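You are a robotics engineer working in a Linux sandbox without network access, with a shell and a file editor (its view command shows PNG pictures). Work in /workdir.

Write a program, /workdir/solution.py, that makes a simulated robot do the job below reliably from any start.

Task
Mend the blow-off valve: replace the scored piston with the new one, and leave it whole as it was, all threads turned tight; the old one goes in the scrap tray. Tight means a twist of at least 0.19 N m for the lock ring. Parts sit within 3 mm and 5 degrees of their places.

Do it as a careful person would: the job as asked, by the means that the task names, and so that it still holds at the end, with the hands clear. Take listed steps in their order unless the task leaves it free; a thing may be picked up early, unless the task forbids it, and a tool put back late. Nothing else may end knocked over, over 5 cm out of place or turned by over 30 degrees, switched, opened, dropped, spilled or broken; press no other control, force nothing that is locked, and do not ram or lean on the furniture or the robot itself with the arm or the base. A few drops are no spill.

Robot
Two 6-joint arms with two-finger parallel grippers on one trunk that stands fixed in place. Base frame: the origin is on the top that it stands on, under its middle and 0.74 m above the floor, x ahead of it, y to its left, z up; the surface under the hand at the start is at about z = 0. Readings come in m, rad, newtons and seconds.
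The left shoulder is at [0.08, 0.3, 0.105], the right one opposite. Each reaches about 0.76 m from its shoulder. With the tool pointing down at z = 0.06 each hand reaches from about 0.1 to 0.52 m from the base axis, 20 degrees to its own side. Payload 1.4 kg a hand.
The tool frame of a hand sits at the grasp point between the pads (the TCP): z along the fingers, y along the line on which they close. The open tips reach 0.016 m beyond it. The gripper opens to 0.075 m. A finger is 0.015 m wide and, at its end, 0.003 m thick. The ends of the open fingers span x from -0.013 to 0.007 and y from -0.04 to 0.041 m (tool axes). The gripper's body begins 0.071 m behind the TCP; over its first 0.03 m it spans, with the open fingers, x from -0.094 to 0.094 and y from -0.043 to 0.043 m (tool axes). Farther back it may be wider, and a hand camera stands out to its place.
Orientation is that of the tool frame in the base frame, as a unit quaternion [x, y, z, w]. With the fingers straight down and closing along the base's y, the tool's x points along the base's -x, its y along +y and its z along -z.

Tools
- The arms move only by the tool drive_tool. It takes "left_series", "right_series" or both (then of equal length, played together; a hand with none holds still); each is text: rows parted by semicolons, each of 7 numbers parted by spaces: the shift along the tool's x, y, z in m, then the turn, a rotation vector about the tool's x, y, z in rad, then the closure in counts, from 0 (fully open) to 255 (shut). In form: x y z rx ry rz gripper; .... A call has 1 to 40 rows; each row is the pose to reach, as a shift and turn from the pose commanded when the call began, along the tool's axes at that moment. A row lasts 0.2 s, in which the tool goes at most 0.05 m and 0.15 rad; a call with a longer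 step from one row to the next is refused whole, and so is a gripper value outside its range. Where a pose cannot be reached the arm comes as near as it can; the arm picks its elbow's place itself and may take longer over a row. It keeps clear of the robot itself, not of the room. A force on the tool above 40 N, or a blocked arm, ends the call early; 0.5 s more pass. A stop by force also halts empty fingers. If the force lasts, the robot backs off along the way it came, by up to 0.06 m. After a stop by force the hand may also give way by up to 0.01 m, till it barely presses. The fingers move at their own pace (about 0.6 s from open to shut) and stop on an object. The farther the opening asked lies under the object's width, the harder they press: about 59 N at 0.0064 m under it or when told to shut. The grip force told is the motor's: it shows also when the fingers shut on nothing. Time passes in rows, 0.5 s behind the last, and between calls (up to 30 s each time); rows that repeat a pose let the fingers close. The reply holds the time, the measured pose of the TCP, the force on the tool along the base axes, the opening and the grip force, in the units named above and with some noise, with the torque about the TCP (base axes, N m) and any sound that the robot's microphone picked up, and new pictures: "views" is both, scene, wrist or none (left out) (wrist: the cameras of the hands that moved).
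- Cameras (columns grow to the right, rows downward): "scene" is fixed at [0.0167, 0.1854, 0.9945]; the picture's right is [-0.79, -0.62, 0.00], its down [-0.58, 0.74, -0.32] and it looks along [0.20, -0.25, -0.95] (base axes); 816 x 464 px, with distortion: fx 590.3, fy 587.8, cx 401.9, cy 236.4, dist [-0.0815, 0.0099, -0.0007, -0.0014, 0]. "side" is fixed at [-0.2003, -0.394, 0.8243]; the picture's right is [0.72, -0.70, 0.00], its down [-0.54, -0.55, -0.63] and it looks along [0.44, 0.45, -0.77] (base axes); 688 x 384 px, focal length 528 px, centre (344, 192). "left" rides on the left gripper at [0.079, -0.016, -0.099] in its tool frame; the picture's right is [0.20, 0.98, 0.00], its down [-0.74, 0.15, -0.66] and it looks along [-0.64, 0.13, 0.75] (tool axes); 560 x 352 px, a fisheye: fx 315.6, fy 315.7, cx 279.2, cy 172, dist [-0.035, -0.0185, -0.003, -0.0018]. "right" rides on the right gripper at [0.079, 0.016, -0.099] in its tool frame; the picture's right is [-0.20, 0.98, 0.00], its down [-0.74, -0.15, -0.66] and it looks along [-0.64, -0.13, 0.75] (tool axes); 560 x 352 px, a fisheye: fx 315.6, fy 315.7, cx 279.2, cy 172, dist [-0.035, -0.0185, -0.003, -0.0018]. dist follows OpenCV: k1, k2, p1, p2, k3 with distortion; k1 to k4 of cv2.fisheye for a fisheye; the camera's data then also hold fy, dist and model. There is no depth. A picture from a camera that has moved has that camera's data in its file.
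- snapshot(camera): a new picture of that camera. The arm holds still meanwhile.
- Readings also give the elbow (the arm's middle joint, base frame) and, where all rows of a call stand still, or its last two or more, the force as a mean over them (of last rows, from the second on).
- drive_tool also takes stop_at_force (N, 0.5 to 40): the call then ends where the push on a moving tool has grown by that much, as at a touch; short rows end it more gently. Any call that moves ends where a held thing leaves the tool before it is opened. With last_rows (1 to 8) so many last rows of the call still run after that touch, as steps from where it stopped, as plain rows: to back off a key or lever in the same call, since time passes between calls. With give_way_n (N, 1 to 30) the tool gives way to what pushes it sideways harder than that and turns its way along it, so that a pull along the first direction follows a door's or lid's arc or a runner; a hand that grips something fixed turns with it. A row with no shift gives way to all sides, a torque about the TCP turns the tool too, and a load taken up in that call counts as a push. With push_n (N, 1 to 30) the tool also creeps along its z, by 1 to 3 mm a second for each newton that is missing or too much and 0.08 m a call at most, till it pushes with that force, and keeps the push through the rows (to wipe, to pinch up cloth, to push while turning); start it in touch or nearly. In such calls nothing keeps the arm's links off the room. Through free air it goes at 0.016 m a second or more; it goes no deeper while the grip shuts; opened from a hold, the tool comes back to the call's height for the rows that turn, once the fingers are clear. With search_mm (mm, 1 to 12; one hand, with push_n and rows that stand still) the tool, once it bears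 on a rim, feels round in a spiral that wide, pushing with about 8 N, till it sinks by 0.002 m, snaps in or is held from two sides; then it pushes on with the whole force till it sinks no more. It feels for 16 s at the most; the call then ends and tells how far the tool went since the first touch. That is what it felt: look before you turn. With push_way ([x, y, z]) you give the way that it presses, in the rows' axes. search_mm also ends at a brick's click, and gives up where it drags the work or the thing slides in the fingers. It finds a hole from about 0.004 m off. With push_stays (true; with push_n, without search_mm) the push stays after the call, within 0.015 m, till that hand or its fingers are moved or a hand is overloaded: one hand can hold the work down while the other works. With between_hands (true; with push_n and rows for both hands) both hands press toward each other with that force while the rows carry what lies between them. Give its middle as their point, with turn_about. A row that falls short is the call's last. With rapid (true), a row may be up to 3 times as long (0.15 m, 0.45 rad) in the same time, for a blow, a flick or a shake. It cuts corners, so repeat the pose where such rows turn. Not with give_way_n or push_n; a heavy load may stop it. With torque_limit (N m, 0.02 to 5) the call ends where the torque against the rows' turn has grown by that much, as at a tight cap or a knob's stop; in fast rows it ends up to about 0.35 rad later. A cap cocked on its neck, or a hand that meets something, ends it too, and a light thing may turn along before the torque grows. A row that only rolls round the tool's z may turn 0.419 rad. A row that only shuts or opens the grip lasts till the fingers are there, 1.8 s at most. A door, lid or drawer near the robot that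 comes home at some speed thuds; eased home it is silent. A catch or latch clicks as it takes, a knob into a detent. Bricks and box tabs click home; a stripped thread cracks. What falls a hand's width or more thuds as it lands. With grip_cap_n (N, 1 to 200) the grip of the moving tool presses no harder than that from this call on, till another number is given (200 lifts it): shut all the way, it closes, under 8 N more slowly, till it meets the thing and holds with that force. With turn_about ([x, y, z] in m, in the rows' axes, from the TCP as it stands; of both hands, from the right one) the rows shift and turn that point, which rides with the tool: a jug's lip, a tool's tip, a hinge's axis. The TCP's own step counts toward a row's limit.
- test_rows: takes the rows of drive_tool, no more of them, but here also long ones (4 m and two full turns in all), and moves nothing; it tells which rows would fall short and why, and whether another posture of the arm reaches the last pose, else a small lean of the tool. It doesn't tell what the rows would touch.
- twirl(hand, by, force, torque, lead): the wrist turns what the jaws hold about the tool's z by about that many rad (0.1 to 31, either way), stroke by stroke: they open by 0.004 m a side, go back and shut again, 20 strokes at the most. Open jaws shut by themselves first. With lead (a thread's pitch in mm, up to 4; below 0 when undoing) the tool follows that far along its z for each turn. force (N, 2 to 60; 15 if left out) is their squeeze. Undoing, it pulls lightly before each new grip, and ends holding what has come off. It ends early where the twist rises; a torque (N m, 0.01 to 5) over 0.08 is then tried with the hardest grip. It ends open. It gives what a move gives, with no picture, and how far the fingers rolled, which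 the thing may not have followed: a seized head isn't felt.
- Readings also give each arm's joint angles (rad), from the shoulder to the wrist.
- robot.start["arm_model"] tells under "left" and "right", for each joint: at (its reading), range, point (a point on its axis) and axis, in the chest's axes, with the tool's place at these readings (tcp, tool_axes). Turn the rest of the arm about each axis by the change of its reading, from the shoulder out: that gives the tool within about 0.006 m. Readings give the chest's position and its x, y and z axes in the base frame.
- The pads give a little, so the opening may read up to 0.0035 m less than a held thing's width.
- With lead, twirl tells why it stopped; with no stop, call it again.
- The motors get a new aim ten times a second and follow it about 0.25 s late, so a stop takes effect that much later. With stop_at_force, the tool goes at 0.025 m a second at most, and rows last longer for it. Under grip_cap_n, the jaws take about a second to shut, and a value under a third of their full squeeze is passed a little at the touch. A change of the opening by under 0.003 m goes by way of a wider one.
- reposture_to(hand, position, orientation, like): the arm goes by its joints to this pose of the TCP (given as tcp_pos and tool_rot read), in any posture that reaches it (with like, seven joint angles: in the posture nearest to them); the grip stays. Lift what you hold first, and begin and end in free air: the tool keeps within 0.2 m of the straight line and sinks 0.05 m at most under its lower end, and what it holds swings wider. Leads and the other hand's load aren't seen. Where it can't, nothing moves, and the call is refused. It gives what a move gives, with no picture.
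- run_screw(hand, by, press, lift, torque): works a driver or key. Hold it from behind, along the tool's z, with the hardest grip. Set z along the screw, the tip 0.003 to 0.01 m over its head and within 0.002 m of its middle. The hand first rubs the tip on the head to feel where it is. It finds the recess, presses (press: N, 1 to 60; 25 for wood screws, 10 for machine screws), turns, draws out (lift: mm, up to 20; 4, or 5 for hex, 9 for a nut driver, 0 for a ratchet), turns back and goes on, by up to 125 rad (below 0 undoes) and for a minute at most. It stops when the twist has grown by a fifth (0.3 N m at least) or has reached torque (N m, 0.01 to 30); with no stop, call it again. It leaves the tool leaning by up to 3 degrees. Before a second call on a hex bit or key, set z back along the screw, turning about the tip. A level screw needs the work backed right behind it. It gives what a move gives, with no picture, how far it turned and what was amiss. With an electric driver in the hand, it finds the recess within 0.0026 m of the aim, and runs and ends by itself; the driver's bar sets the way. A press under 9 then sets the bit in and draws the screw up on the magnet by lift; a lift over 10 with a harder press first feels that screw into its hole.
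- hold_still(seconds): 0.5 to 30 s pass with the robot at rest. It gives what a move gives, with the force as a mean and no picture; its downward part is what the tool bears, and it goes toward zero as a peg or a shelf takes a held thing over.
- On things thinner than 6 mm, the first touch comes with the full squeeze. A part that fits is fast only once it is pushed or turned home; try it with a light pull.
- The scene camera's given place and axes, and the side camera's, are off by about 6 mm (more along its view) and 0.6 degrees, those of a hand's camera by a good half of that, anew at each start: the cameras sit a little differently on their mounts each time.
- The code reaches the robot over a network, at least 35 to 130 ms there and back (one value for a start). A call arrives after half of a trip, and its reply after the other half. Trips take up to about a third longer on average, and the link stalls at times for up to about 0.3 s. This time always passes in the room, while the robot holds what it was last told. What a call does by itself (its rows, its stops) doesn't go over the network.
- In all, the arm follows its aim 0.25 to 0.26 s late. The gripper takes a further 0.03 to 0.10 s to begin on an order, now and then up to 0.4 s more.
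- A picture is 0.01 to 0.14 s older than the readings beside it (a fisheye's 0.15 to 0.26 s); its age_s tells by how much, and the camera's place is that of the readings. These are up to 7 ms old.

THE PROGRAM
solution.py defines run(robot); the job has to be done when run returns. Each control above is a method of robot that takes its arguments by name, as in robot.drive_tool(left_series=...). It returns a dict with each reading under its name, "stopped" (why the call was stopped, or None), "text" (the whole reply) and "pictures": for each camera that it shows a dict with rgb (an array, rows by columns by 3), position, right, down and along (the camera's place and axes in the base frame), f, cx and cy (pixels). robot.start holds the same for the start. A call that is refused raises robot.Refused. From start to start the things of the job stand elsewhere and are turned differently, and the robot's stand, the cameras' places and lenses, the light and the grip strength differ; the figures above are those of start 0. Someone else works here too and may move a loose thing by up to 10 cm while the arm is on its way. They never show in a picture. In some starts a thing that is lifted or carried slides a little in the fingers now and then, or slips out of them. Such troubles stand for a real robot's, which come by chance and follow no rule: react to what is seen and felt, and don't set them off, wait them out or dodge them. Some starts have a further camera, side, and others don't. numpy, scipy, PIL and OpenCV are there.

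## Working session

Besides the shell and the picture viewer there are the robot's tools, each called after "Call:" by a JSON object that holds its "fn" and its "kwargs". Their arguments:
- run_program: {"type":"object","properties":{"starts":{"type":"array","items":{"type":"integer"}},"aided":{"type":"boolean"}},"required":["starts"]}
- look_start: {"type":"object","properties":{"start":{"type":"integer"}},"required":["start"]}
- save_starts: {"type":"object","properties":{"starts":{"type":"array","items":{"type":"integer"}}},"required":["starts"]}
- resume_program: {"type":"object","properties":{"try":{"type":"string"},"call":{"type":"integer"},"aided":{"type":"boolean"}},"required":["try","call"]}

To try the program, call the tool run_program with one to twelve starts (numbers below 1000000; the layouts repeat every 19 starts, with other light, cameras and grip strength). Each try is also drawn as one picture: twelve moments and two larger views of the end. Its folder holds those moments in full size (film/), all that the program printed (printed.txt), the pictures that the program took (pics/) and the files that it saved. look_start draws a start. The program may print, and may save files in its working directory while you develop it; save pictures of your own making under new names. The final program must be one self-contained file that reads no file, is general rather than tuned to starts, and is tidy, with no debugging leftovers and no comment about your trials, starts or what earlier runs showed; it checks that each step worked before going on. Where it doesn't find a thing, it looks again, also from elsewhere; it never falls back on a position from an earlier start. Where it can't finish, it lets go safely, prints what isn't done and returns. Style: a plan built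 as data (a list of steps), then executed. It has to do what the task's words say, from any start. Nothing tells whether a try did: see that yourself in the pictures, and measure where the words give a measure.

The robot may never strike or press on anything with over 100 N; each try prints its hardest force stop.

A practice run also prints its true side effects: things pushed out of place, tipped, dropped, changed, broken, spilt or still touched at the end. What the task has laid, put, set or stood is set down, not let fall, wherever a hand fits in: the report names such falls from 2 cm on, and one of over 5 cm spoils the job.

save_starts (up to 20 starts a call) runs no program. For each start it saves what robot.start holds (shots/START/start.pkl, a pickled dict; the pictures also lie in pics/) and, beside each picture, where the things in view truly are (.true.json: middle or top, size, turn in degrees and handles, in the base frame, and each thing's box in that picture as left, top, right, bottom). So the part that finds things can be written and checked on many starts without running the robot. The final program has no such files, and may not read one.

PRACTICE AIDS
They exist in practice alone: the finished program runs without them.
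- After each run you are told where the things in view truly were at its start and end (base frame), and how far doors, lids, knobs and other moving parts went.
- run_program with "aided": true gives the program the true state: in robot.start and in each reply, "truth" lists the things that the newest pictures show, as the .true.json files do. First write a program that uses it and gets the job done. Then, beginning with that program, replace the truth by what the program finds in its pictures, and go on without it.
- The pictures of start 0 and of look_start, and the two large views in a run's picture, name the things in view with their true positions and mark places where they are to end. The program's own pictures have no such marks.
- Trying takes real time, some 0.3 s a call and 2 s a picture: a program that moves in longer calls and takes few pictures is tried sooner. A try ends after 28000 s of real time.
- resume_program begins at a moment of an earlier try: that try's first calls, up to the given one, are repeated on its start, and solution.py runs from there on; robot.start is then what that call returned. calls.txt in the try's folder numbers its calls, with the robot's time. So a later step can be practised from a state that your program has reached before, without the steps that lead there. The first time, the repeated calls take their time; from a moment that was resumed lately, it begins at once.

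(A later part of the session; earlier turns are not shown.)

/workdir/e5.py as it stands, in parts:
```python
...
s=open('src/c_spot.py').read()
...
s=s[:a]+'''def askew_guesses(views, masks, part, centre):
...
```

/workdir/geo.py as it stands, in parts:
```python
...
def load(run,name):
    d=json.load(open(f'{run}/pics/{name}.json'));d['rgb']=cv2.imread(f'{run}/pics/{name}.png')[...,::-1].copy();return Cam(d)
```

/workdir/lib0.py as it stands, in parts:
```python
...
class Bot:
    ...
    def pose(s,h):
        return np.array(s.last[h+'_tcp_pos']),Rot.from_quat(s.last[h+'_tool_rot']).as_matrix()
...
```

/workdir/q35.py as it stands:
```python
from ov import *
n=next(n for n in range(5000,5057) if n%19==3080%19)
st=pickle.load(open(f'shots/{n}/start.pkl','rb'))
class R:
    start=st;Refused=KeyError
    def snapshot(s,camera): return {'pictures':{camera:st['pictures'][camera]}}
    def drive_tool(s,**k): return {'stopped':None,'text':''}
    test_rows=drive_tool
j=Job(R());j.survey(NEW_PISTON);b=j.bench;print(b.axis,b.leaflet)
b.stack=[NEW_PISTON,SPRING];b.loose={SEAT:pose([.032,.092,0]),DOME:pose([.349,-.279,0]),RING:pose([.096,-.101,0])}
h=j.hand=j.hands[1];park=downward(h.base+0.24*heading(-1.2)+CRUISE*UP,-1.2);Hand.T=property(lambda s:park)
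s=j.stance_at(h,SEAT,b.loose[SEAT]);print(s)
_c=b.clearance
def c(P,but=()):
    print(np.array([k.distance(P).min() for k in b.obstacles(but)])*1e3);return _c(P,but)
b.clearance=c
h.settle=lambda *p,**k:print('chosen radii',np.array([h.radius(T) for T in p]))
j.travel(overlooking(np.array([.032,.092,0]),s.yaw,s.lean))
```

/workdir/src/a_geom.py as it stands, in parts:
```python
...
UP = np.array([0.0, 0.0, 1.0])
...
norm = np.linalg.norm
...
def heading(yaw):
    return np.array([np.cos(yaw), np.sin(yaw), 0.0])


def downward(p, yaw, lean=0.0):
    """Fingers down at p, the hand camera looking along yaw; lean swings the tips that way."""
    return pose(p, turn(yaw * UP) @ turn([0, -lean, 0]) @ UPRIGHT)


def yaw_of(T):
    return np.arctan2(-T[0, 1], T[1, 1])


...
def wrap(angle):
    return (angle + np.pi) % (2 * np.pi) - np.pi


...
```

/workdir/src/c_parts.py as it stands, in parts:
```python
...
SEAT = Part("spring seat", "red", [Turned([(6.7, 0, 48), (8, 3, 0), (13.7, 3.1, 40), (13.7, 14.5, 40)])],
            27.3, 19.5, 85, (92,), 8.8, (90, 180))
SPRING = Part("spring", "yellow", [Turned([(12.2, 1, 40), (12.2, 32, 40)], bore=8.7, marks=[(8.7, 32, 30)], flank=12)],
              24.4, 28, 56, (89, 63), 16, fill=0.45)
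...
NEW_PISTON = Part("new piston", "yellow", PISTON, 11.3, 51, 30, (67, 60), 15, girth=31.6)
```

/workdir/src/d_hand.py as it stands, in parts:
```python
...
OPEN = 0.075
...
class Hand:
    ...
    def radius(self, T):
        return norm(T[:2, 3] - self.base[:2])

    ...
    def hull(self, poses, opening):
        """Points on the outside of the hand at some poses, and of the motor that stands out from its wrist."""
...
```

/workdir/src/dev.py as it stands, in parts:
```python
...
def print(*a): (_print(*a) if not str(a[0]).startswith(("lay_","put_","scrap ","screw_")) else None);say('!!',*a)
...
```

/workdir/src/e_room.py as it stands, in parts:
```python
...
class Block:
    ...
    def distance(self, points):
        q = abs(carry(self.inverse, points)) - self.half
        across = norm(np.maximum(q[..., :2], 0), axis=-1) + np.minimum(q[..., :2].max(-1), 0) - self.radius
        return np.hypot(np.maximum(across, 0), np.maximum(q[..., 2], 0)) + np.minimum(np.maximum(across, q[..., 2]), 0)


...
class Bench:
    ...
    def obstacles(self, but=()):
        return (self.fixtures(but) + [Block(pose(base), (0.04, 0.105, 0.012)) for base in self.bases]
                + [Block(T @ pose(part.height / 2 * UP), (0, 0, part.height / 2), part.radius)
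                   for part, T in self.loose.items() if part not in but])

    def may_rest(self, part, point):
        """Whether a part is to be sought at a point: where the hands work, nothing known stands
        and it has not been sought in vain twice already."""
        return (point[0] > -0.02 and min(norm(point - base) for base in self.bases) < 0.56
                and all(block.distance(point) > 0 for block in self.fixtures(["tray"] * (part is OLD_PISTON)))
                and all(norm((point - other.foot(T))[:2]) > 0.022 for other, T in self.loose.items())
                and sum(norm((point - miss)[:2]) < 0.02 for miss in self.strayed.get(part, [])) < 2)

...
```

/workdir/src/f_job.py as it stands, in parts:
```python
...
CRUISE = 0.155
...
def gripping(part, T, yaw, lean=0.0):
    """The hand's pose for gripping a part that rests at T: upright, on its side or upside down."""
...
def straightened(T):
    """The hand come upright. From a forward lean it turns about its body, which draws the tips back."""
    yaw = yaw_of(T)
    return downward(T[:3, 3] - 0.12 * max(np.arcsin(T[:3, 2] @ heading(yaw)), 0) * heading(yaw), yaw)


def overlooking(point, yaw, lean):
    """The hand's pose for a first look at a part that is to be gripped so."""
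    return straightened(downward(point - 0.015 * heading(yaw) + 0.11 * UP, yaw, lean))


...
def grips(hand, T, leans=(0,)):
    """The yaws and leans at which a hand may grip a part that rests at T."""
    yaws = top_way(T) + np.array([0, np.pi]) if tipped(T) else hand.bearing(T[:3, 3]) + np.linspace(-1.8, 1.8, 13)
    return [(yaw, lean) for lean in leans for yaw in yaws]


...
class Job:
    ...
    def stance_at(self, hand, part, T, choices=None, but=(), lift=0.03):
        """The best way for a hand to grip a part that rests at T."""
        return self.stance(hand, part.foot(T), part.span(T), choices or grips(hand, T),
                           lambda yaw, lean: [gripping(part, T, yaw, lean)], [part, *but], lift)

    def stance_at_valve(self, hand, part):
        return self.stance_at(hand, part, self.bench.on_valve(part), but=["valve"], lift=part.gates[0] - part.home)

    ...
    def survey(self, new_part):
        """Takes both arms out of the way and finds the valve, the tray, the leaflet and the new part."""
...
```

```bash
cd /workdir; cat src/d_hand.py; cat ov.py; python3 q35.py
```

```text
# ---------------------------------------------------------------- one arm with its hand

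OPEN = 0.075
BENT_ELBOW = 0.46
BALL = np.array([np.cos(b) * heading(a) + np.sin(b) * UP for a in np.arange(8) * np.pi / 4 for b in (-1.2, -0.6, 0, 0.6)])
# Outlines of the finger next to the camera and of the other one: x, outward from the pad, z (mm).
FINGERS = np.array([
    [[5.3, 24.8, -51.0], [5.45, 7.66, -10.2], [5.4, 2.7, 17.66], [4.84, 0, 16.74], [-11.45, 0, 11.25], [-31.67, 0, -26.58]],
    [[5.88, 24.41, -51.22], [6.17, 7.1, -10.61], [6.3, 2.2, 16.12], [5.26, 0, 16.4], [-6.63, 0, 15.95], [-33.95, 0, -20.16]],
])


class Chain:
    """Forward and inverse kinematics from the robot's arm model."""

    def __init__(self, model, chest):
        used = norm(model["axis"], axis=1) > 0.5
        self.used = used
        self.rest = np.array(model["at"])[used]
        self.low, self.high = np.array(model["range"])[used].T
        self.low[2] = BENT_ELBOW
        self.points = carry(chest, np.array(model["point"])[used])
        self.axes = np.array(model["axis"])[used] @ chest[:3, :3].T
        self.axes /= norm(self.axes, axis=1, keepdims=True)
        self.tool = chest @ pose(model["tcp"], Rotation.from_matrix(np.array(model["tool_axes"]).T).as_matrix())

    def forward(self, q):
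        """The tool's pose and its Jacobian."""
        T, axes, points = np.eye(4), [], []
        for angle, axis, point in zip(q - self.rest, self.axes, self.points):
            axes.append(T[:3, :3] @ axis)
            points.append(carry(T, point))
            R = turn(angle * axis)
            T = T @ pose(point - R @ point, R)
        T = T @ self.tool
        return T, np.c_[np.cross(axes, T[:3, 3] - np.array(points)), axes].T

    def inverse(self, target):
        """Joint angles for a pose, their limits ignored; None where it is out of reach."""
        q = self.rest.copy()
        offset = target[:2, 3] - self.points[0, :2]
        bearing = np.arctan2(offset[1], offset[0])
        q[0] = bearing * self.axes[0, 2]
        q[5] = wrap(yaw_of(target) - bearing) * self.axes[5, 2]
        for _ in range(40):
            T, J = self.forward(q)
            miss = gap(target, T)
            if norm(miss) < 1e-5:
                return q
            step = np.linalg.solve(J.T @ J + 1e-5 * np.eye(6), J.T @ miss)
            q = q + step * min(1, 0.4 / abs(step).max())
        return None


class Hand:
    """Moves in true poses. What the motors read is corrected by joint offsets and a shift,
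    both learnt from the camera's fixes on the valve, and by what the last fix left over."""

    OFFSET_SPREAD = np.r_[np.array([2, 0.4, 0.4, 3.5, 2.5, 2.5]) * DEG, 0.015, 0.008, 0.008]
    JIGGLE = np.array([1, 1, -1, 1, 1, -1]) * 0.001
    MOST_SAG = np.array([0.003, 0.003, 0.006, 0.01, 0.01, 0.01])
    FIX_SPREAD = np.r_[np.array([0.7, 0.7, 0.7]) * MM, np.array([0.2, 0.2, 0.25]) * DEG]

    def __init__(self, link, name):
        self.link, self.name = link, name
        self.side = 1 if name == "left" else -1
        state = link.state
        chest = pose(state["chest position"], np.array(state["chest axes"]).T)
        self.chain = Chain(state["arm_model"][name], chest)
        self.base = self.chain.points[0] * [1, 1, 0]
        self.mount = inv(self.read()) @ View(state["pictures"][name]).T
        self.closure, self.aim, self.sag = 0, self.read(), np.zeros(6)
        self.offsets, self.leftover = np.zeros(9), np.zeros(6)
        self.information = np.diag(self.OFFSET_SPREAD ** -2)
        self.evidence = np.zeros(9)
        self._learn(self.read(), np.array([0.012, 0.012, 0.006, 1, 1, 1]))

    # ---- readings

    def reading(self, key):
        return self.link.state[f"{self.name}_{key}"]

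    @property
    def width(self):
        return self.reading("width")

    @property
    def empty(self):
        return self.closure < 255 or self.width < 0.003

    @property
    def joints(self):
        return np.array(self.reading("joint angles"))[self.chain.used]

    def read(self):
        return pose(self.reading("tcp_pos"), Rotation.from_quat(self.reading("tool_rot")).as_matrix())

    def _modelled(self):
        q = self.joints
        bend = self.chain.forward(q + self.offsets[:6])[0] @ inv(self.chain.forward(q)[0])
        return shifted(bend @ self.read(), self.offsets[6:])

    @property
    def T(self):
        """Where the tool truly is, as far as is known."""
        return nudge(self._modelled(), self.leftover)

    def _learn(self, true, spread):
        H = np.c_[self.chain.forward(self.joints + self.offsets[:6])[1], np.eye(6)[:, :3]]
        seen = gap(true, self._modelled()) + H @ self.offsets
        self.information += H.T / spread ** 2 @ H
        self.evidence += H.T / spread ** 2 @ seen
        self.offsets = np.linalg.solve(self.information, self.evidence)

    def fix(self, true, spread=0.0):
        self._learn(true, np.hypot(self.FIX_SPREAD, spread))
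        self.leftover = gap(true, self._modelled())

    def joints_for(self, target):
        q = self.chain.inverse(shifted(nudge(target, -self.leftover), -self.offsets[6:]))
        return None if q is None else q - self.offsets[:6]

    def slack(self, q):
        """How far (rad) each joint may still go, both as it reads and as it truly stands."""
        if q is None:
            return np.full(6, -0.1)
        both = np.array([q, q + self.offsets[:6]])
        return np.minimum(both - self.chain.low, self.chain.high - both).min(0) - 0.04

    def radius(self, T):
        return norm(T[:2, 3] - self.base[:2])

    def bearing(self, point):
        return np.arctan2(point[1] - self.base[1], point[0] - self.base[0])

    def hull(self, poses, opening):
        """Points on the outside of the hand at some poses, and of the motor that stands out from its wrist."""
        half = opening / MM / 2
        fingers = [[x, side * y, z] for z, back, thick in ((16, -8, 3), (0, -20, 6), (-20, -35, 12), (-40, -60, 21), (-65, -94, 28))
                   for x in np.linspace(6, back, 4) for y in (half, half + thick) for side in (1, -1)]
        body = [[x, y, z] for x in (6, -44, -94) for y in (-45, 0, 45) for z in (-71, -100)]
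        wrist = [[r * np.cos(a) - 44, r * np.sin(a), z] for r, z in ((35, -140), (70, -200), (70, -240)) for a in np.arange(8) * np.pi / 4]
        camera = [[x, y * self.side, z] for x in (60, 97) for y in (-34, -16, 3) for z in (-85, -120)]
        points = [carry(T, np.array(fingers + body + wrist + camera) * MM) for T in poses]
        for T in poses:
            joint = carry(T, [-0.044, 0, -0.16])
            outward = np.cross(np.cross(heading(self.bearing(joint)), UP), T[:3, 2])
            points.append(joint + 0.07 * outward / norm(outward) + 0.035 * BALL)
        return np.vstack(points)

    # ---- camera

    def _finger(self, which, outline):
        sign = (1 - 2 * which) * -self.side
        outline = np.array(outline) * MM
        return outline * [1, sign, 1] + [0, sign * self.width / 2, 0]

    def find_mount(self):
        """Finds where the camera sits on the hand from the outlines of the open fingers."""
        view = self.link.picture(self.name).placed(self.mount)
        outlines = [self._finger(which, outline) for which, outline in enumerate(FINGERS)]
        P, D = joined(line(a, b, count, 0.12) for points in outlines for a, b, count in zip(points, points[1:], (14, 8, 2, 4, 20)))
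        start = search_edges(view, P, D, 24, zooms=(0.94, 0.97, 1, 1.03, 1.06))
        start = pose(carry(start, P.mean(0)) - P.mean(0))
        T, support, _ = fit_edges([view], lambda _, T: (carry(T, P), D @ T[:3, :3].T), start, np.eye(4),
                                  [0.004] * 3 + [0.2 * DEG] * 3, blurs=(5, 3, 2, 1.2, 0.7, 0.5))
        if support > 0.6:
            self.mount = inv(T) @ self.mount
        return support > 0.6

    def look(self):
        view = self.link.picture(self.name).placed(self.mount)
        covered = np.zeros(view.hidden.shape, np.uint8)
        for which, finger in enumerate(FINGERS):
            for inner in [*finger[4:], [-58, 0, -70]], [[6, 0, -70]]:
                points = self._finger(which, [[6, 28, -75], [6, 27, -56], *finger[:4], *inner, [6, 0, -85]])
                border = np.vstack([line(a, b, 5, 0)[0] for a, b in zip(points, np.roll(points, -1, 0))])
                cv2.fillPoly(covered, [np.round(view.project(border)).astype(np.int32)], 1)
        covered[int(view.project([0.03, 0, -0.062])[1]):] = 1
        view.hidden = cv2.dilate(covered, np.ones((7, 7), np.uint8)) > 0
        return view.placed(self.T @ self.mount)

    # ---- motion

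    def _series(self, poses):
        rows = [" ".join(f"{x:.5f}" for x in gap(T, np.eye(4))) + f" {self.closure}" for T in poses]
        return {f"{self.name}_series": ";".join(rows)}

    def reaches(self, target):
        """Whether the robot lets the hand go to a pose, a little nearer its base and up, without meeting itself."""
        if min(self.radius(target), self.radius(target @ pose(-0.2 * UP))) > 0.18:
            return True
        bearing = self.bearing(target[:3, 3])
        way = [downward(self.base + 0.22 * heading(a) + 0.12 * UP, a) for a in np.linspace(self.bearing(self.aim[:3, 3]), bearing, 4)]
        way += [shifted(target, out * heading(bearing) + z * UP) for out, z in ((0.07, 0), (-0.008, 0), (-0.008, 0.03))]
        return "fall short" not in self.link.call("test_rows", **self._series([inv(self.aim) @ self._as_read(T) for T in way]))["text"]

    def rows(self, poses, **options):
        """Plays poses given relative to the present command."""
        reply = self.link.call("drive_tool", **self._series(poses), **options)
        stop = reply["stopped"] or "out of reach" in reply["text"] and f"the {self.name} hand fell short"
        self.aim = self.read() if stop else self.aim @ poses[-1]
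        if stop:
            raise Mishap(stop)
        if self.closure == 255 and self.empty:
            raise Mishap("the fingers have shut on nothing")

    def _as_read(self, target):
        """The pose to command for a true one. Where wrist or elbow go no farther, the hand goes
        lower if it is close to the arm's base; else its tips swing outward."""
        outward = np.cross(heading(self.bearing(target[:3, 3])), UP)
        relief = np.r_[0, 0, -0.25, 0, 0, 0] if self.radius(target) < 0.16 else np.r_[0, 0, 0, outward]
        for _ in range(25):
            q = self.joints_for(target)
            lack = -self.slack(q)[2:4].min()
            if lack <= 0:
                return nudge(self.chain.forward(q)[0], self.sag)
            target = nudge(target, min(lack + 0.003, 0.05) * relief)
        raise Mishap(f"the {self.name} hand cannot reach {np.round(target[:3, 3], 2)}")

    def follow(self, targets, step=0.025, jiggle=False):
        """Commands a line through true poses, on from the last command. A jiggle at its end
        shakes the joints out of their friction, so that they land where they are told."""
        path = [self.aim]
        for target in targets:
            start, way = path[-1], gap(self._as_read(target), path[-1])
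            count = int(max(1, np.ceil(norm(way[:3]) / step), np.ceil(norm(way[3:]) / 0.14)))
            path += [nudge(start, way * (i + 1) / count) for i in range(count)]
        end = path[-1]
        if jiggle:
            q = self.chain.inverse(end)
            path += [self.chain.forward(q + swing * self.JIGGLE)[0] for swing in (16, -12, 8, -4)]
        path = path[1:] + [end]
        for first in range(0, len(path), 40):
            self.rows([inv(self.aim) @ T for T in path[first:first + 40]])

    def settle(self, *targets, within=1.5 * MM, **options):
        """Lands on the last target, in free air. What the arm sags under its command is made up for."""
        for _ in range(3):
            self.follow(targets, jiggle=True, **options)
            targets, miss = targets[-1:], gap(targets[-1], self.T)
            self.sag = np.clip(0.2 * self.sag + 0.8 * gap(self.aim, self.read()), -self.MOST_SAG, self.MOST_SAG)
            if norm(miss[:2]) < within and abs(miss[2]) < 1.5 * within:
                return True
        return False

    def jaws(self, width, **options):
        self.closure = int(np.clip(round(255 * (1 - width / OPEN)), 0, 255))
        self.rows([np.eye(4)], **options)


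class Link:
    """The robot, with its newest readings."""

    def __init__(self, robot):
        self.robot, self.state = robot, dict(robot.start)

    def call(self, name, **arguments):
        try:
            reply = getattr(self.robot, name)(**arguments)
        except self.robot.Refused as refusal:
            raise Mishap(str(refusal))
        self.state.update({key: value for key, value in reply.items() if key != "pictures"})
        return reply

    def picture(self, camera):
        return View(self.call("snapshot", camera=camera)["pictures"][camera])


"offline helpers on top of src"
import glob,pickle,os,sys
for f in sorted(glob.glob('/workdir/src/[a-z]_*.py')): exec(compile(open(f).read(),f,'exec'))
np.set_printoptions(precision=2,suppress=True,linewidth=200)
def lv(p):
    f=sorted(glob.glob(p if p.startswith('/') or p.startswith('runs') else 'runs/'+p))[0]
    v=View.__new__(View);v.__dict__.update(pickle.load(open(f,'rb')));v.image=cv2.GaussianBlur(v.rgb.astype(np.float32),(0,0),0.7);v.name=os.path.basename(f)[:-4];return v
def crop(v,centre=None,half=90,size=450,draws=(),gain=1.0,gamma=1.0):
    c=np.array([280,176.]) if centre is None else (v.project(centre) if len(centre)==3 else np.array(centre,float))
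    s=size/2/half;sg=-1 if v.fisheye else 1
    M=np.array([[sg*s,0,size/2-sg*s*c[0]],[0,sg*s,size/2-sg*s*c[1]]])
    im=cv2.warpAffine(v.rgb[...,::-1].copy(),M,(size,size),flags=cv2.INTER_CUBIC)
    im=np.clip(255*(im/255.*gain)**gamma,0,255).astype(np.uint8)
    for P,col in draws:
        if len(P)==0: continue
        uv=(v.project(P) if np.shape(P)[1]==3 else np.array(P))@M[:,:2].T+M[:,2]
        for u in uv: cv2.circle(im,(int(u[0]*16),int(u[1]*16)),16,col,-1,cv2.LINE_AA,4)
    cv2.putText(im,getattr(v,'name',''),(3,14),0,0.5,(0,255,255),1)
    return im
def tile(ims,cols,out='v/m.png'):
    ims=list(ims)
    while len(ims)%cols: ims.append(ims[0]*0)
    cv2.imwrite(out,np.vstack([np.hstack(ims[i:i+cols]) for i in range(0,len(ims),cols)]))
def full(v,scale=1,draws=()):
    im=cv2.resize(v.rgb[...,::-1].copy(),None,fx=scale,fy=scale,interpolation=cv2.INTER_CUBIC)
    for P,col in draws:
        if len(P)==0: continue
        for u in ((v.project(P) if np.shape(P)[1]==3 else np.array(P))+.5)*scale-.5: cv2.circle(im,(int(u[0]*16),int(u[1]*16)),14,col,-1,cv2.LINE_AA,4)
    if v.fisheye: im=im[::-1,::-1].copy()
    cv2.putText(im,getattr(v,'name',''),(3,14),0,0.5,(0,255,255),1)
    return im
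import types
def state(p):
    sys.modules.setdefault('<run_path>',types.ModuleType('<run_path>')).__dict__.update(globals())
    return pickle.load(open(sorted(glob.glob('runs/'+p))[0],'rb'))
def dims(make,p0,obs,sig=1.5,blurs=(3,2,1.3,.9,.7,.7),spread=None,fixed=()):
    "make(p)->shape; obs=[(view,T,others,spread)]; fits p (mm) with each pose free within its spread"
    names=list(p0);p=np.array([p0[k] for k in names],float);pp=p.copy();Ts=[o[1] for o in obs];n=len(p)
    sg=np.array([1e-3 if k in fixed else sig for k in names])
    for blur in blurs:
        N=n+6*len(obs);A=np.zeros((N,N));b=np.zeros(N);A[:n,:n]=np.diag(sg**-2);b[:n]=(pp-p)/sg**2;sups=[]
        for i,(v,T0,others,spr) in enumerate(obs):
            T=Ts[i];mk=lambda q:make(**dict(zip(names,q)))
            sh=mk(p);P,D=all_edges(v,sh,T);keep=v.shows(P)&in_sight(v,P,[(sh,T),*others]);P,D=P[keep],D[keep]
            uv,nm=edge_normals(v,P,D);off,cl=edge_candidates(v,uv,nm,np.ceil(2.5*blur))
            t,s=nearest_edges(off,cl,np.zeros(len(P)),blur);sups.append(s.mean())
            J=np.zeros((len(P),N));J[:,n+6*i:n+6*i+6]=edge_jacobian(v,P,uv,nm,T[:3,3])
            for k in range(n):
                q=p.copy();q[k]+=.01;J[:,k]=((v.project(all_edges(v,mk(q),T)[0][keep])-uv)*nm).sum(1)/.01
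            W=J.T*s/(1.5*blur)**2;A+=W@J;b+=W@t
            pr=np.asarray(spr,float)**-2;sl=slice(n+6*i,n+6*i+6);A[sl,sl]+=np.diag(pr);b[sl]+=pr*gap(T0,T)
        x=np.linalg.solve(A,b);p=p+x[:n];Ts=[nudge(T,x[n+6*i:n+6*i+6]) for i,T in enumerate(Ts)]
    sd=np.sqrt(np.diag(np.linalg.inv(A)))[:n]
    print({k:'%.2f±%.2f'%(a,s) for k,a,s in zip(names,p,sd)},np.array(sups))
    return make(**dict(zip(names,p))),Ts
import json
def shot(n,cam='scene'):
    st=pickle.load(open(f'shots/{n}/start.pkl','rb'))
    if cam not in st['pictures']: return None,None
    v=View(st['pictures'][cam]);v.name=f'{n}{cam}'
    t=json.load(open(glob.glob(f'shots/{n}/pics/*{cam}.true.json')[0]));return v,t
def job_of(run,n):
    sys.modules.setdefault('<run_path>',types.ModuleType('<run_path>')).__dict__.update(globals())
    class U(pickle.Unpickler):
        def persistent_load(s,k): return globals()[k]
    return U(open(f'runs/{run}/state_{n}.pkl','rb')).load()[0]
[ 0.22 -0.02  0.  ] [array([ 0.33, -0.19], dtype=float32), array([0.32, 0.23], dtype=float32)]
Stance(score=np.float64(0.40641613596643067), yaw=np.float64(0.4420856671012676), lean=0)
[ 59.     2.03  99.65 133.08 122.98  51.    88.98 124.64 -24.71 145.14 179.65 124.91  76.   158.64]
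[ 59.   -32.72  99.65 133.08 122.98  51.    88.98 109.94  -0.41 145.14 178.9  124.75  76.   127.79]
[ 59.   -32.99  99.65 133.08 122.98  51.    88.98 109.    18.04 145.14 177.66 124.65  76.   120.48]
[ 59.   -35.08  99.65 133.03 122.98  52.78  89.5  109.    36.64 145.14 155.54 124.62  76.   120.2 ]
[ 59.   -36.6   99.65 107.05 123.19  73.69  99.44 109.    72.59 145.14 136.48 124.66  85.78 120.2 ]
chosen radii [0.24 0.25 0.25 0.26 0.26 0.27 0.27 0.28 0.28 0.29 0.29 0.3  0.3  0.31 0.31 0.32 0.32 0.33 0.33 0.34 0.34 0.35 0.35 0.36 0.36 0.37 0.37 0.38 0.38 0.39 0.39]
```

```bash
cd /workdir; nproc; cat > q36.py <<'EOF'
"paths between park, valve and any place that a hand may pick from: worst clearance, old and new choice"
from ov import *
import time
part=int(sys.argv[1]);res=[]
def job(n):
    st=pickle.load(open(f'shots/{n}/start.pkl','rb'))
    class R:
        start=st;Refused=KeyError
        def snapshot(s,camera): return {'pictures':{camera:st['pictures'][camera]}}
        def drive_tool(s,**k): return {'stopped':None,'text':''}
        test_rows=drive_tool
    j=Job(R());j.survey(NEW_PISTON);return j
rng=np.random.default_rng(part)
for n in range(5000+part,5019,2):
    try: j=job(n)
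    except Exception as e: print(n,e);continue
    b=j.bench;b.stack=[NEW_PISTON,SPRING];b.loose={};cases=[]
    for h in j.hands:
        park=downward(h.base+0.24*heading(1.2*h.side)+CRUISE*UP,1.2*h.side)
        sv=j.stance_at_valve(h,SEAT);valve=gripping(SEAT,pose(b.axis+(SEAT.gates[0]+.012)*UP),sv.yaw)
        k=0
        while k<22:
            p=np.array([rng.uniform(-.02,.5),rng.uniform(-.6,.6),0])
            if norm(p-h.base)>.5 or not b.may_rest(SEAT,p): continue
            k+=1;s=j.stance_at(h,SEAT,pose(p),grips(h,pose(p),(0,.3)))
            if s.score<.05: continue
            o=overlooking(p,s.yaw,s.lean);cases+=[(h.name,'park',p,s.score,park,o,())]
            if sv.score>.05: cases+=[(h.name,'valve',p,s.score,o,valve,['valve'])]
    res.append((n,b.valve,b.tray,b.leaflet,cases));print(n,len(cases),flush=True)
pickle.dump(res,open(f'q36_{part}.pkl','wb'))
EOF
export OMP_NUM_THREADS=1; (timeout 560 python3 q36.py 0 > q36_0.txt 2>&1 &); timeout 560 python3 q36.py 1; sleep 15; cat q36_0.txt
```

```text
2
5001 80
5003 76
5005 70
5007 57
5009 84
5011 76
5013 74
5015 55
5017 74
5000 74
5002 53
5004 62
5006 74
5008 59
5010 68
5012 76
5014 59
5016 80
5018 72
```

```bash
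cd /workdir; cat > q37.py <<'EOF'
from ov import *
import time
st=pickle.load(open('shots/5000/start.pkl','rb'))
class R: start=st;Refused=KeyError
j=Job(R());b=j.bench;H={h.name:h for h in j.hands};b.stack=[NEW_PISTON,SPRING]
part=int(sys.argv[1]);out=[]
LIM=(1,.32,.28,.24,.2)
SP=[(0,1),(0,.85),(0,.7),(.15,1),(.3,1),(.15,.85),(.3,.7),(0,.5),(.5,1)]
for n,b.valve,b.tray,b.leaflet,cases in pickle.load(open(f'q36_{part}.pkl','rb')):
    for name,kind,p,score,A,B,but in cases:
        hand=H[name];height=CRUISE;obs=b.obstacles(but)
        def polar(T):
            bearing = hand.bearing(T[:3, 3])
            return np.array([hand.radius(T), bearing, wrap(yaw_of(T) - bearing)])
        a,c=polar(straightened(A)),polar(B)
        def arc(limit,span):
            corners=[a,*(np.r_[np.clip(e[0],.17,limit),(a+(c-a)*t)[1:]] for e,t in zip((a,c),span)),c]
            steps = [p + (q - p) * t for p, q in zip(corners, corners[1:]) for t in np.linspace(0, 1, 1 + int(np.ceil(abs((q - p) / [0.03, 0.1, 0.14]).max())))[1:]]
            return [downward(hand.base + r * heading(bearing) + height * UP, bearing + roll) for r, bearing, roll in [a, *steps]]
        def cl(path):
            P=hand.hull(path,OPEN);return np.array([k.distance(P).min() for k in obs])
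        first=arc(1,SP[0]);ends=cl([first[0],first[-1]]);T={}
        for span in SP:
            for lim in LIM:
                T[span,lim]=v=cl(arc(lim,span))
                if (v>=np.minimum(ends,.02)-1e-4).all(): break
            else: continue
            break
        if len(T)>1:
            for lim in LIM: T.setdefault((SP[0],lim),cl(arc(lim,SP[0])))
        out.append((n,name,kind,p,score,a,c,ends,T))
pickle.dump(out,open(f'q37_{part}.pkl','wb'))
EOF
export OMP_NUM_THREADS=1; (timeout 560 python3 q37.py 0 &); time timeout 560 python3 q37.py 1; sleep 8
cat > q38.py <<'EOF'
import pickle,numpy as np
np.set_printoptions(precision=2,suppress=True,linewidth=200)
D=sum((pickle.load(open(f'q37_{i}.pkl','rb')) for i in (0,1)),[]);print(len(D))
no=nn=0
for n,name,kind,p,score,a,c,ends,T in D:
    old=max([k for k in T if k[0]==(0,1)],key=lambda k:min(T[k].min(),.02))
    new=min(T,key=lambda k:(np.maximum(.02-T[k],0)**2).sum())
    no+=T[old].min()<0.005;nn+=T[new].min()<.005
    if T[old].min()<0.005 or T[new].min()<.005: print(n,name,kind,p[:2],'%.2f'%score,a,c,'ends %.0f'%(ends.min()*1e3),old[1],T[old].argmin(),'%.0f'%(T[old].min()*1e3),new,T[new].argmin(),'%.0f'%(T[new].min()*1e3))
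print(no,nn)
EOF
python3 q38.py | tail -70
```

```text
1323
5000 right park [-0.01 -0.16] 0.91 [ 0.24 -1.2   0.  ] [0.15 1.99 0.98] ends 53 1 1 -29 ((0, 0.5), 1) 1 -23
5000 right valve [-0.01 -0.16] 0.91 [0.15 1.99 0.98] [0.42 0.91 1.8 ] ends 53 1 1 -34 ((0.5, 1), 1) 1 -20
5004 left park [-0.01  0.26] 0.07 [0.24 1.2  0.  ] [ 0.07 -2.71  0.71] ends 6 0.2 1 -35 ((0, 0.5), 1) 2 6
5004 left valve [-0.01  0.26] 0.07 [ 0.07 -2.71  0.71] [ 0.31 -0.59  0.  ] ends 6 1 1 -33 ((0.5, 1), 1) 1 -30
5004 left valve [ 0.02 -0.18] 0.50 [ 0.44 -1.71  0.67] [ 0.31 -0.59  0.  ] ends 27 1 1 2 ((0.15, 1), 1) 1 14
5006 right park [0.02 0.1 ] 0.57 [ 0.24 -1.2  -0.  ] [ 0.39  1.69 -0.93] ends 13 1 1 -16 ((0, 0.7), 1) 1 -8
5006 right valve [0.02 0.1 ] 0.57 [ 0.39  1.69 -0.93] [0.34 0.73 0.  ] ends 13 1 1 -18 ((0.3, 1), 1) 1 -12
5006 right park [ 0.04 -0.09] 0.13 [ 0.24 -1.2  -0.  ] [ 0.22  1.72 -1.87] ends -4 0.2 1 -4 ((0, 1), 0.2) 1 -4
5006 right valve [ 0.04 -0.09] 0.13 [ 0.22  1.72 -1.87] [0.34 0.73 0.  ] ends -4 0.28 1 -4 ((0, 1), 0.28) 1 -4
5010 left park [ 0.09 -0.11] 0.91 [0.24 1.2  0.  ] [ 0.4  -1.47 -0.93] ends 37 0.32 1 -28 ((0, 0.85), 0.24) 1 26
5010 left park [-0.02  0.2 ] 0.91 [0.24 1.2  0.  ] [ 0.12 -2.13 -1.  ] ends 36 1 1 -35 ((0, 0.5), 1) 1 -5
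5010 left valve [-0.02  0.2 ] 0.91 [ 0.12 -2.13 -1.  ] [ 0.27 -0.96 -0.  ] ends 36 1 1 -36 ((0.3, 1), 0.24) 1 -31
5012 left park [0.04 0.17] 0.25 [ 0.24  1.2  -0.  ] [ 0.12 -1.77  0.67] ends 19 1 1 -22 ((0, 0.85), 1) 1 19
5012 left valve [0.04 0.17] 0.25 [ 0.12 -1.77  0.67] [ 0.27 -0.96  0.  ] ends 19 1 1 -22 ((0.5, 1), 1) 1 18
5012 right park [0.04 0.08] 0.21 [ 0.24 -1.2   0.  ] [ 0.38  1.67 -1.24] ends 5 1 8 -10 ((0.3, 0.7), 0.32) 1 -12
5012 right park [0.01 0.12] 0.90 [ 0.24 -1.2   0.  ] [0.42 1.66 0.93] ends 16 1 8 -18 ((0, 0.5), 0.24) 1 16
5016 right park [0.01 0.19] 0.65 [ 0.24 -1.2  -0.  ] [0.49 1.65 1.83] ends 37 1 8 -30 ((0, 0.7), 0.32) 8 29
5016 right park [-0.02 -0.11] 0.82 [ 0.24 -1.2  -0.  ] [0.21 1.89 1.87] ends 18 1 1 -35 ((0, 0.85), 0.2) 1 -31
5016 right valve [-0.02 -0.11] 0.82 [0.21 1.89 1.87] [ 0.32  1.06 -0.  ] ends 18 0.28 1 -34 ((0.15, 1), 1) 1 -34
5018 left park [0.   0.19] 0.59 [0.24 1.2  0.  ] [ 0.12 -1.92 -1.  ] ends 34 0.2 1 -37 ((0, 0.5), 1) 1 2
5018 left valve [0.   0.19] 0.59 [ 0.12 -1.92 -1.  ] [ 0.35 -1.12 -0.  ] ends 34 0.32 1 -32 ((0.5, 1), 1) 1 -27
5018 left park [ 0.15 -0.14] 0.17 [0.24 1.2  0.  ] [ 0.41 -1.45  0.67] ends 18 0.2 1 -24 ((0, 0.7), 0.24) 1 18
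5018 left park [ 0.04 -0.15] 0.76 [0.24 1.2  0.  ] [ 0.45 -1.58 -1.53] ends 39 0.32 1 -31 ((0, 0.7), 0.24) 8 21
5018 left park [ 0.13 -0.02] 0.20 [0.24 1.2  0.  ] [ 0.32 -1.33 -0.94] ends 4 1 8 -14 ((0, 0.85), 0.24) 1 4
5018 left valve [ 0.13 -0.02] 0.20 [ 0.32 -1.33 -0.94] [ 0.35 -1.12 -0.  ] ends 4 1 1 4 ((0, 1), 1) 1 4
5018 right park [-0.   -0.18] 0.90 [ 0.24 -1.2  -0.  ] [0.12 1.96 0.99] ends 42 0.2 1 -30 ((0, 0.5), 1) 1 -6
5018 right valve [-0.   -0.18] 0.90 [0.12 1.96 0.99] [0.32 1.06 0.  ] ends 42 0.2 1 -32 ((0.5, 1), 1) 1 -28
5018 right park [ 0.09 -0.05] 0.08 [ 0.24 -1.2  -0.  ] [ 0.24  1.52 -0.95] ends -7 1 1 -7 ((0, 1), 1) 1 -7
5018 right valve [ 0.09 -0.05] 0.08 [ 0.24  1.52 -0.95] [0.32 1.06 0.  ] ends -7 1 1 -7 ((0, 1), 1) 1 -7
5001 left park [ 0.05 -0.12] 0.94 [0.24 1.2  0.  ] [ 0.4  -1.57 -0.62] ends 22 1 8 -5 ((0, 0.85), 0.32) 8 20
5003 left valve [ 0.08 -0.13] 0.91 [ 0.42 -1.56  0.93] [ 0.31 -1.05 -0.  ] ends 22 1 1 5 ((0.15, 1), 1) 1 20
5003 right park [0.08 0.04] 0.19 [ 0.24 -1.2  -0.  ] [ 0.35  1.56 -1.84] ends 3 1 1 3 ((0, 1), 1) 1 3
5003 right valve [0.08 0.04] 0.19 [ 0.35  1.56 -1.84] [0.36 1.13 0.  ] ends 3 1 1 -5 ((0, 0.5), 1) 1 -1
5003 right park [ 0.04 -0.17] 0.39 [ 0.24 -1.2  -0.  ] [ 0.12  1.78 -0.67] ends 14 1 1 -26 ((0, 0.85), 1) 1 14
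5003 right valve [ 0.04 -0.17] 0.39 [ 0.12  1.78 -0.67] [0.36 1.13 0.  ] ends 14 0.32 1 -26 ((0.5, 1), 1) 1 11
5007 right park [ 0.05 -0.09] 0.25 [ 0.24 -1.2  -0.  ] [ 0.21  1.68 -1.87] ends 6 0.2 1 4 ((0.5, 1), 0.2) 1 4
5011 left park [ 0.14 -0.18] 0.85 [0.24 1.2  0.  ] [ 0.49 -1.44  1.53] ends 51 1 8 -11 ((0, 0.85), 0.32) 3 51
5013 right park [-0.01 -0.24] 0.16 [ 0.24 -1.2   0.  ] [ 0.09  2.56 -1.04] ends 7 1 1 -38 ((0, 0.5), 1) 3 7
5013 right valve [-0.01 -0.24] 0.16 [ 0.09  2.56 -1.04] [0.34 0.73 0.  ] ends 7 0.2 1 -34 ((0.5, 1), 1) 1 -23
5015 left park [0.46 0.37] 0.17 [0.24 1.2  0.  ] [0.36 0.17 0.  ] ends -8 1 8 -8 ((0, 1), 1) 8 -8
5015 left valve [0.46 0.37] 0.17 [0.36 0.17 0.  ] [ 0.23 -0.83 -0.  ] ends -8 0.28 6 -8 ((0, 1), 0.28) 6 -8
5015 left park [ 0.06 -0.07] 0.27 [0.24 1.2  0.  ] [ 0.37 -1.61  1.54] ends 5 1 8 -4 ((0, 0.7), 0.28) 1 5
5015 left valve [ 0.06 -0.07] 0.27 [ 0.37 -1.61  1.54] [ 0.23 -0.83 -0.  ] ends 5 1 1 -21 ((0.5, 1), 1) 1 5
5015 left park [ 0.01 -0.14] 0.94 [0.24 1.2  0.  ] [ 0.43 -1.67 -0.62] ends 25 1 8 -25 ((0, 0.7), 0.28) 1 25
5017 left park [0.37 0.28] 0.15 [0.24 1.2  0.  ] [ 0.31 -0.13  1.25] ends 3 1 8 3 ((0, 1), 1) 8 3
5017 left valve [0.37 0.28] 0.15 [ 0.31 -0.13  1.25] [ 0.24 -1.13  0.  ] ends 3 0.28 6 3 ((0, 1), 0.28) 6 3
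5017 left park [0.47 0.3 ] 0.32 [0.24 1.2  0.  ] [0.4  0.01 0.  ] ends 5 1 8 5 ((0, 1), 1) 8 5
5017 left valve [0.47 0.3 ] 0.32 [0.4  0.01 0.  ] [ 0.24 -1.13  0.  ] ends 5 0.28 6 5 ((0, 1), 0.28) 6 5
5017 right park [ 0.02 -0.15] 0.68 [ 0.24 -1.2   0.  ] [ 0.11  2.09 -0.86] ends 19 0.2 1 -31 ((0, 0.5), 1) 1 13
5017 right valve [ 0.02 -0.15] 0.68 [ 0.11  2.09 -0.86] [0.39 1.3  1.2 ] ends 19 0.28 1 -37 ((0.3, 1), 0.2) 1 -34
5017 right valve [ 0.03 -0.53] 1.00 [ 0.21 -1.68 -0.  ] [0.39 1.3  1.2 ] ends 57 0.32 1 -6 ((0, 0.85), 0.28) 6 20
5017 right valve [ 0.14 -0.49] 1.00 [ 0.2  -1.16  0.  ] [0.39 1.3  1.2 ] ends 57 0.32 1 -6 ((0, 0.85), 0.28) 6 21
5017 right valve [ 0.36 -0.24] 1.00 [0.29 0.19 0.  ] [0.39 1.3  1.2 ] ends 49 0.32 6 -8 ((0, 0.7), 0.24) 6 40
5017 right valve [ 0.41 -0.3 ] 1.00 [ 0.34 -0.01  0.  ] [0.39 1.3  1.2 ] ends 57 0.2 1 -10 ((0, 0.85), 0.24) 1 24
5017 right park [0.01 0.12] 0.88 [ 0.24 -1.2   0.  ] [ 0.42  1.71 -1.23] ends 18 0.32 1 -31 ((0, 0.5), 0.24) 8 9
5017 right valve [0.01 0.12] 0.88 [ 0.42  1.71 -1.23] [0.39 1.3  1.2 ] ends 18 1 1 -15 ((0.5, 1), 1) 1 -9
5017 right valve [ 0.48 -0.47] 0.94 [ 0.45 -0.41  0.62] [0.39 1.3  1.2 ] ends 57 0.2 1 -10 ((0, 0.85), 0.24) 1 33
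5017 right valve [ 0.35 -0.35] 1.00 [ 0.28 -0.19  0.  ] [0.39 1.3  1.2 ] ends 57 0.2 1 -10 ((0, 0.85), 0.24) 1 30
5017 right park [0.02 0.19] 0.20 [ 0.24 -1.2   0.  ] [ 0.45  1.72 -0.66] ends 39 1 8 -33 ((0, 0.5), 0.24) 1 9
5017 right valve [0.02 0.19] 0.20 [ 0.45  1.72 -0.66] [0.39 1.3  1.2 ] ends 39 1 1 1 ((0.5, 1), 1) 1 16
5017 right valve [ 0.42 -0.51] 1.00 [ 0.41 -0.53  0.  ] [0.39 1.3  1.2 ] ends 57 0.2 1 -10 ((0, 0.85), 0.24) 1 38
5017 right valve [ 0.36 -0.53] 1.00 [ 0.36 -0.65  0.  ] [0.39 1.3  1.2 ] ends 57 0.2 1 -10 ((0, 0.85), 0.24) 1 41
5017 right park [-0.   -0.22] 0.19 [ 0.24 -1.2   0.  ] [0.1  2.1  1.35] ends 8 0.2 1 -31 ((0, 0.5), 1) 3 8
5017 right valve [-0.   -0.22] 0.19 [0.1  2.1  1.35] [0.39 1.3  1.2 ] ends 8 0.2 1 -34 ((0.5, 1), 0.2) 1 -29
5017 right valve [ 0.32 -0.2 ] 0.97 [ 0.26  0.38 -0.32] [0.39 1.3  1.2 ] ends 24 1 6 -3 ((0, 0.85), 0.28) 6 24
5017 right valve [ 0.44 -0.41] 1.00 [ 0.38 -0.28  0.  ] [0.39 1.3  1.2 ] ends 57 0.2 1 -10 ((0, 0.85), 0.24) 1 33
66 35
real	0m15.414s
user	0m15.010s
sys	0m0.047s
```

```bash
cd /workdir; sed -n 1,75p src/a_geom.py; grep -n "hull(\|clearance(" src/*.py; cat fin.sh mk.sh; sed -n 1,94p src/dev.py | head -60
```

```text
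"""Mends the blow-off valve: takes it apart, scraps the scored piston, builds it up round the new one
and turns the lock ring tight. PLAN, at the end of the file, lists the steps.

Things are found by fitting the edges of their shapes to the pictures. The valve stands fast, so every
picture of it from a hand's camera also tells where that hand truly is.
"""
import copy
from collections import namedtuple
from functools import cached_property
from itertools import islice

import cv2
import numpy as np
from scipy.spatial.transform import Rotation

MM = 0.001
DEG = np.pi / 180
UP = np.array([0.0, 0.0, 1.0])
UPRIGHT = np.diag([-1.0, 1.0, -1.0])
inv = np.linalg.inv
norm = np.linalg.norm


class Trouble(Exception):
    """A step did not work and cannot be made to."""


class Mishap(Trouble):
    """A step did not work, but may after a fresh look."""


# ---------------------------------------------------------------- poses (4 x 4 matrices)

def pose(p=(0, 0, 0), R=np.eye(3)):
    T = np.eye(4)
    T[:3, :3], T[:3, 3] = R, p
    return T


def turn(vector):
    return cv2.Rodrigues(np.asarray(vector, float))[0]


def carry(T, points):
    return np.asarray(points) @ T[:3, :3].T + T[:3, 3]


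def nudge(T, step):
    """T shifted by step[:3] and turned about its own origin by step[3:]."""
    return pose(T[:3, 3] + step[:3], turn(step[3:]) @ T[:3, :3])


def gap(A, B):
    """The nudge that takes B to A."""
    return np.r_[A[:3, 3] - B[:3, 3], Rotation.from_matrix(A[:3, :3] @ B[:3, :3].T).as_rotvec()]


def shifted(T, shift):
    return pose(T[:3, 3] + shift, T[:3, :3])


def at_height(T, z):
    return pose([T[0, 3], T[1, 3], z], T[:3, :3])


def heading(yaw):
    return np.array([np.cos(yaw), np.sin(yaw), 0.0])


def downward(p, yaw, lean=0.0):
    """Fingers down at p, the hand camera looking along yaw; lean swings the tips that way."""
    return pose(p, turn(yaw * UP) @ turn([0, -lean, 0]) @ UPRIGHT)


def yaw_of(T):
src/d_hand.py:136:    def hull(self, poses, opening):
src/e_room.py:109:    def clearance(self, points, but=()):
src/f_job.py:77:                   key=lambda path: min(self.bench.clearance(hand.hull(path, hand.width), but), 0.02))
src/f_job.py:108:                room = self.bench.clearance(hand.hull([*low, *(shifted(T, lift * UP) for T in low), high], opening(width)), but)
src/f_job.py:166:            view.hide(hand.hull([hand.T], hand.width))
src/f_job.py:202:            if views and self.bench.clearance(hand.hull([target], OPEN)) < 0.015:
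cat src/[a-z]_*.py > solution.py
cat src/[a-z]_*.py src/dev.py ${1:-exp.py} > solution.py
import pickle as _pk, sys as _sys, os as _os, time as _time, traceback as _tb, types as _types
np.set_printoptions(precision=1,suppress=True,linewidth=250)
_out=open('out.txt','w',buffering=1)
_J=[None];_t0=_time.time()
_print=print
def say(*a): _print(*a,file=_out)
def print(*a): (_print(*a) if not str(a[0]).startswith(("lay_","put_","scrap ","screw_")) else None);say('!!',*a)
_NAMES={'lock ring':'lock ring','dome':'valve dome','spring seat':'spring seat','spring':'piston spring','scored piston':'scored piston','new piston':'new piston'}
class Rec:
    "logs every call"
    def __init__(s,robot): s._r=robot; s.start=robot.start; s.Refused=robot.Refused; s.n=0; s.f=open('log.pkl','wb'); _pk.dump({k:v for k,v in robot.start.items() if k!='pictures'},s.f)
    def __getattr__(s,name):
        def f(**kw):
            s.n+=1
            r=getattr(s._r,name)(**kw); _pk.dump((s.n,name,kw,{k:v for k,v in r.items() if k!='pictures'},{c:{k:v for k,v in p.items() if k!='rgb'} for c,p in r.get('pictures',{}).items()}),s.f); s.f.flush()
            if r.get('stopped'): say('   #',s.n,name,'STOP',r['stopped'][:110 if 'as much as was asked' not in r['stopped'] else 60])
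            x=[l for l in r['text'].split('\n') if not l.startswith(('left','right','chest','time_s','taken','stopped')) or 'out of reach' in l]
            if x and name!='test_rows': say('   #',s.n,name,'TEXT',x)
            return r
        return f
def _v0():
    b=_J[0].bench
    return np.zeros(3) if b.valve is None else b.valve[:3,3]
def show(h,tag=''):
    T=h.T;p=T[:3,3]-_v0();j=_J[0]
    say('#%d'%h.link.robot.n,tag,'t%.0f'%h.link.state['time_s'],h.name[0],p*1000,'tilt',T[:2,2]/DEG,'roll %.0f'%(wrap(yaw_of(T)-h.bearing(T[:3,3]))/DEG),'F',h.reading('wrist_force'),'Tz',h.reading('ft_torque')[2],'w %.1f'%(h.width*1000),h.reading('finger_force'),*(('part',((T@j.hold)[:3,3]-_v0())*1e3) if j.held else ()))
def _reg(): _sys.modules.setdefault(__name__,_types.ModuleType(__name__)).__dict__.update({k:v for k,v in globals().items() if isinstance(v,type)})
_PARTS={k:v for k,v in globals().items() if isinstance(v,Part)}
class _P(_pk.Pickler):
    def persistent_id(s,o): return next((k for k,v in _PARTS.items() if v is o),None)
class _U(_pk.Unpickler):
    def persistent_load(s,k): return _PARTS[k]
def keep(job,step,tag=''):
    link=job.link;r=link.robot;link.robot=None;st=link.state;link.state={k:(v if k!='pictures' else dict.fromkeys(v)) for k,v in st.items()}
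    _reg();_P(open('state_%d.pkl'%r.n,'wb')).dump((job,step));link.robot=r;link.state=st;say('kept',r.n,tag)
def restore(robot,run,n):
    _reg();job,step=_U(open(f'/workdir/runs/{run}/state_{n}.pkl','rb')).load();job.link.robot=Rec(robot);job.link.robot.n=n;_J[0]=job
    for h in job.hands:
        if not hasattr(h,'sag'): h.sag=np.zeros(6);h.chain.low[2]=BENT_ELBOW
    if not hasattr(job.bench,'strayed'): job.bench.strayed={}
    if not hasattr(job,'spots'): job.spots={}
    return job,step
def truth(L,name=None):
    d={t['name']:t for t in L.state.get('truth',[]) if 'centre' in t and not any(n in t['name'] for n in ('leaf','tub','aero'))}
    return d.get(_NAMES.get(name,name)) if name else d
def tr(L,*names):
    say('      truth',' | '.join('%s %s y%.0f t%.0f'%(k,(np.array(t['centre'])*1e3).round().astype(int),t['yaw'],t['tilt']) for k,t in truth(L).items() if not names or k in [_NAMES.get(n,n) for n in names]))
def dump_view(view,link,tag,**more):
    d=dict(view.__dict__);d.pop('image');d.update(more);d['truth']=truth(link);_os.makedirs('views',exist_ok=True);_pk.dump(d,open('views/%04d_%s.pkl'%(link.robot.n,tag),'wb'))
K6=np.array([1e3,1e3,1e3,57.3,57.3,57.3])
def _wrap(owner,name,after=None,before=None):
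    f=getattr(owner,name) if owner else globals()[name]
    def g(*a,**k):
        if before: before(*a,**k)
        r=f(*a,**k)
        if after: after(r,*a,**k)
        return r
    if owner: setattr(owner,name,g)
    else: globals()[name]=g
_last={}
```

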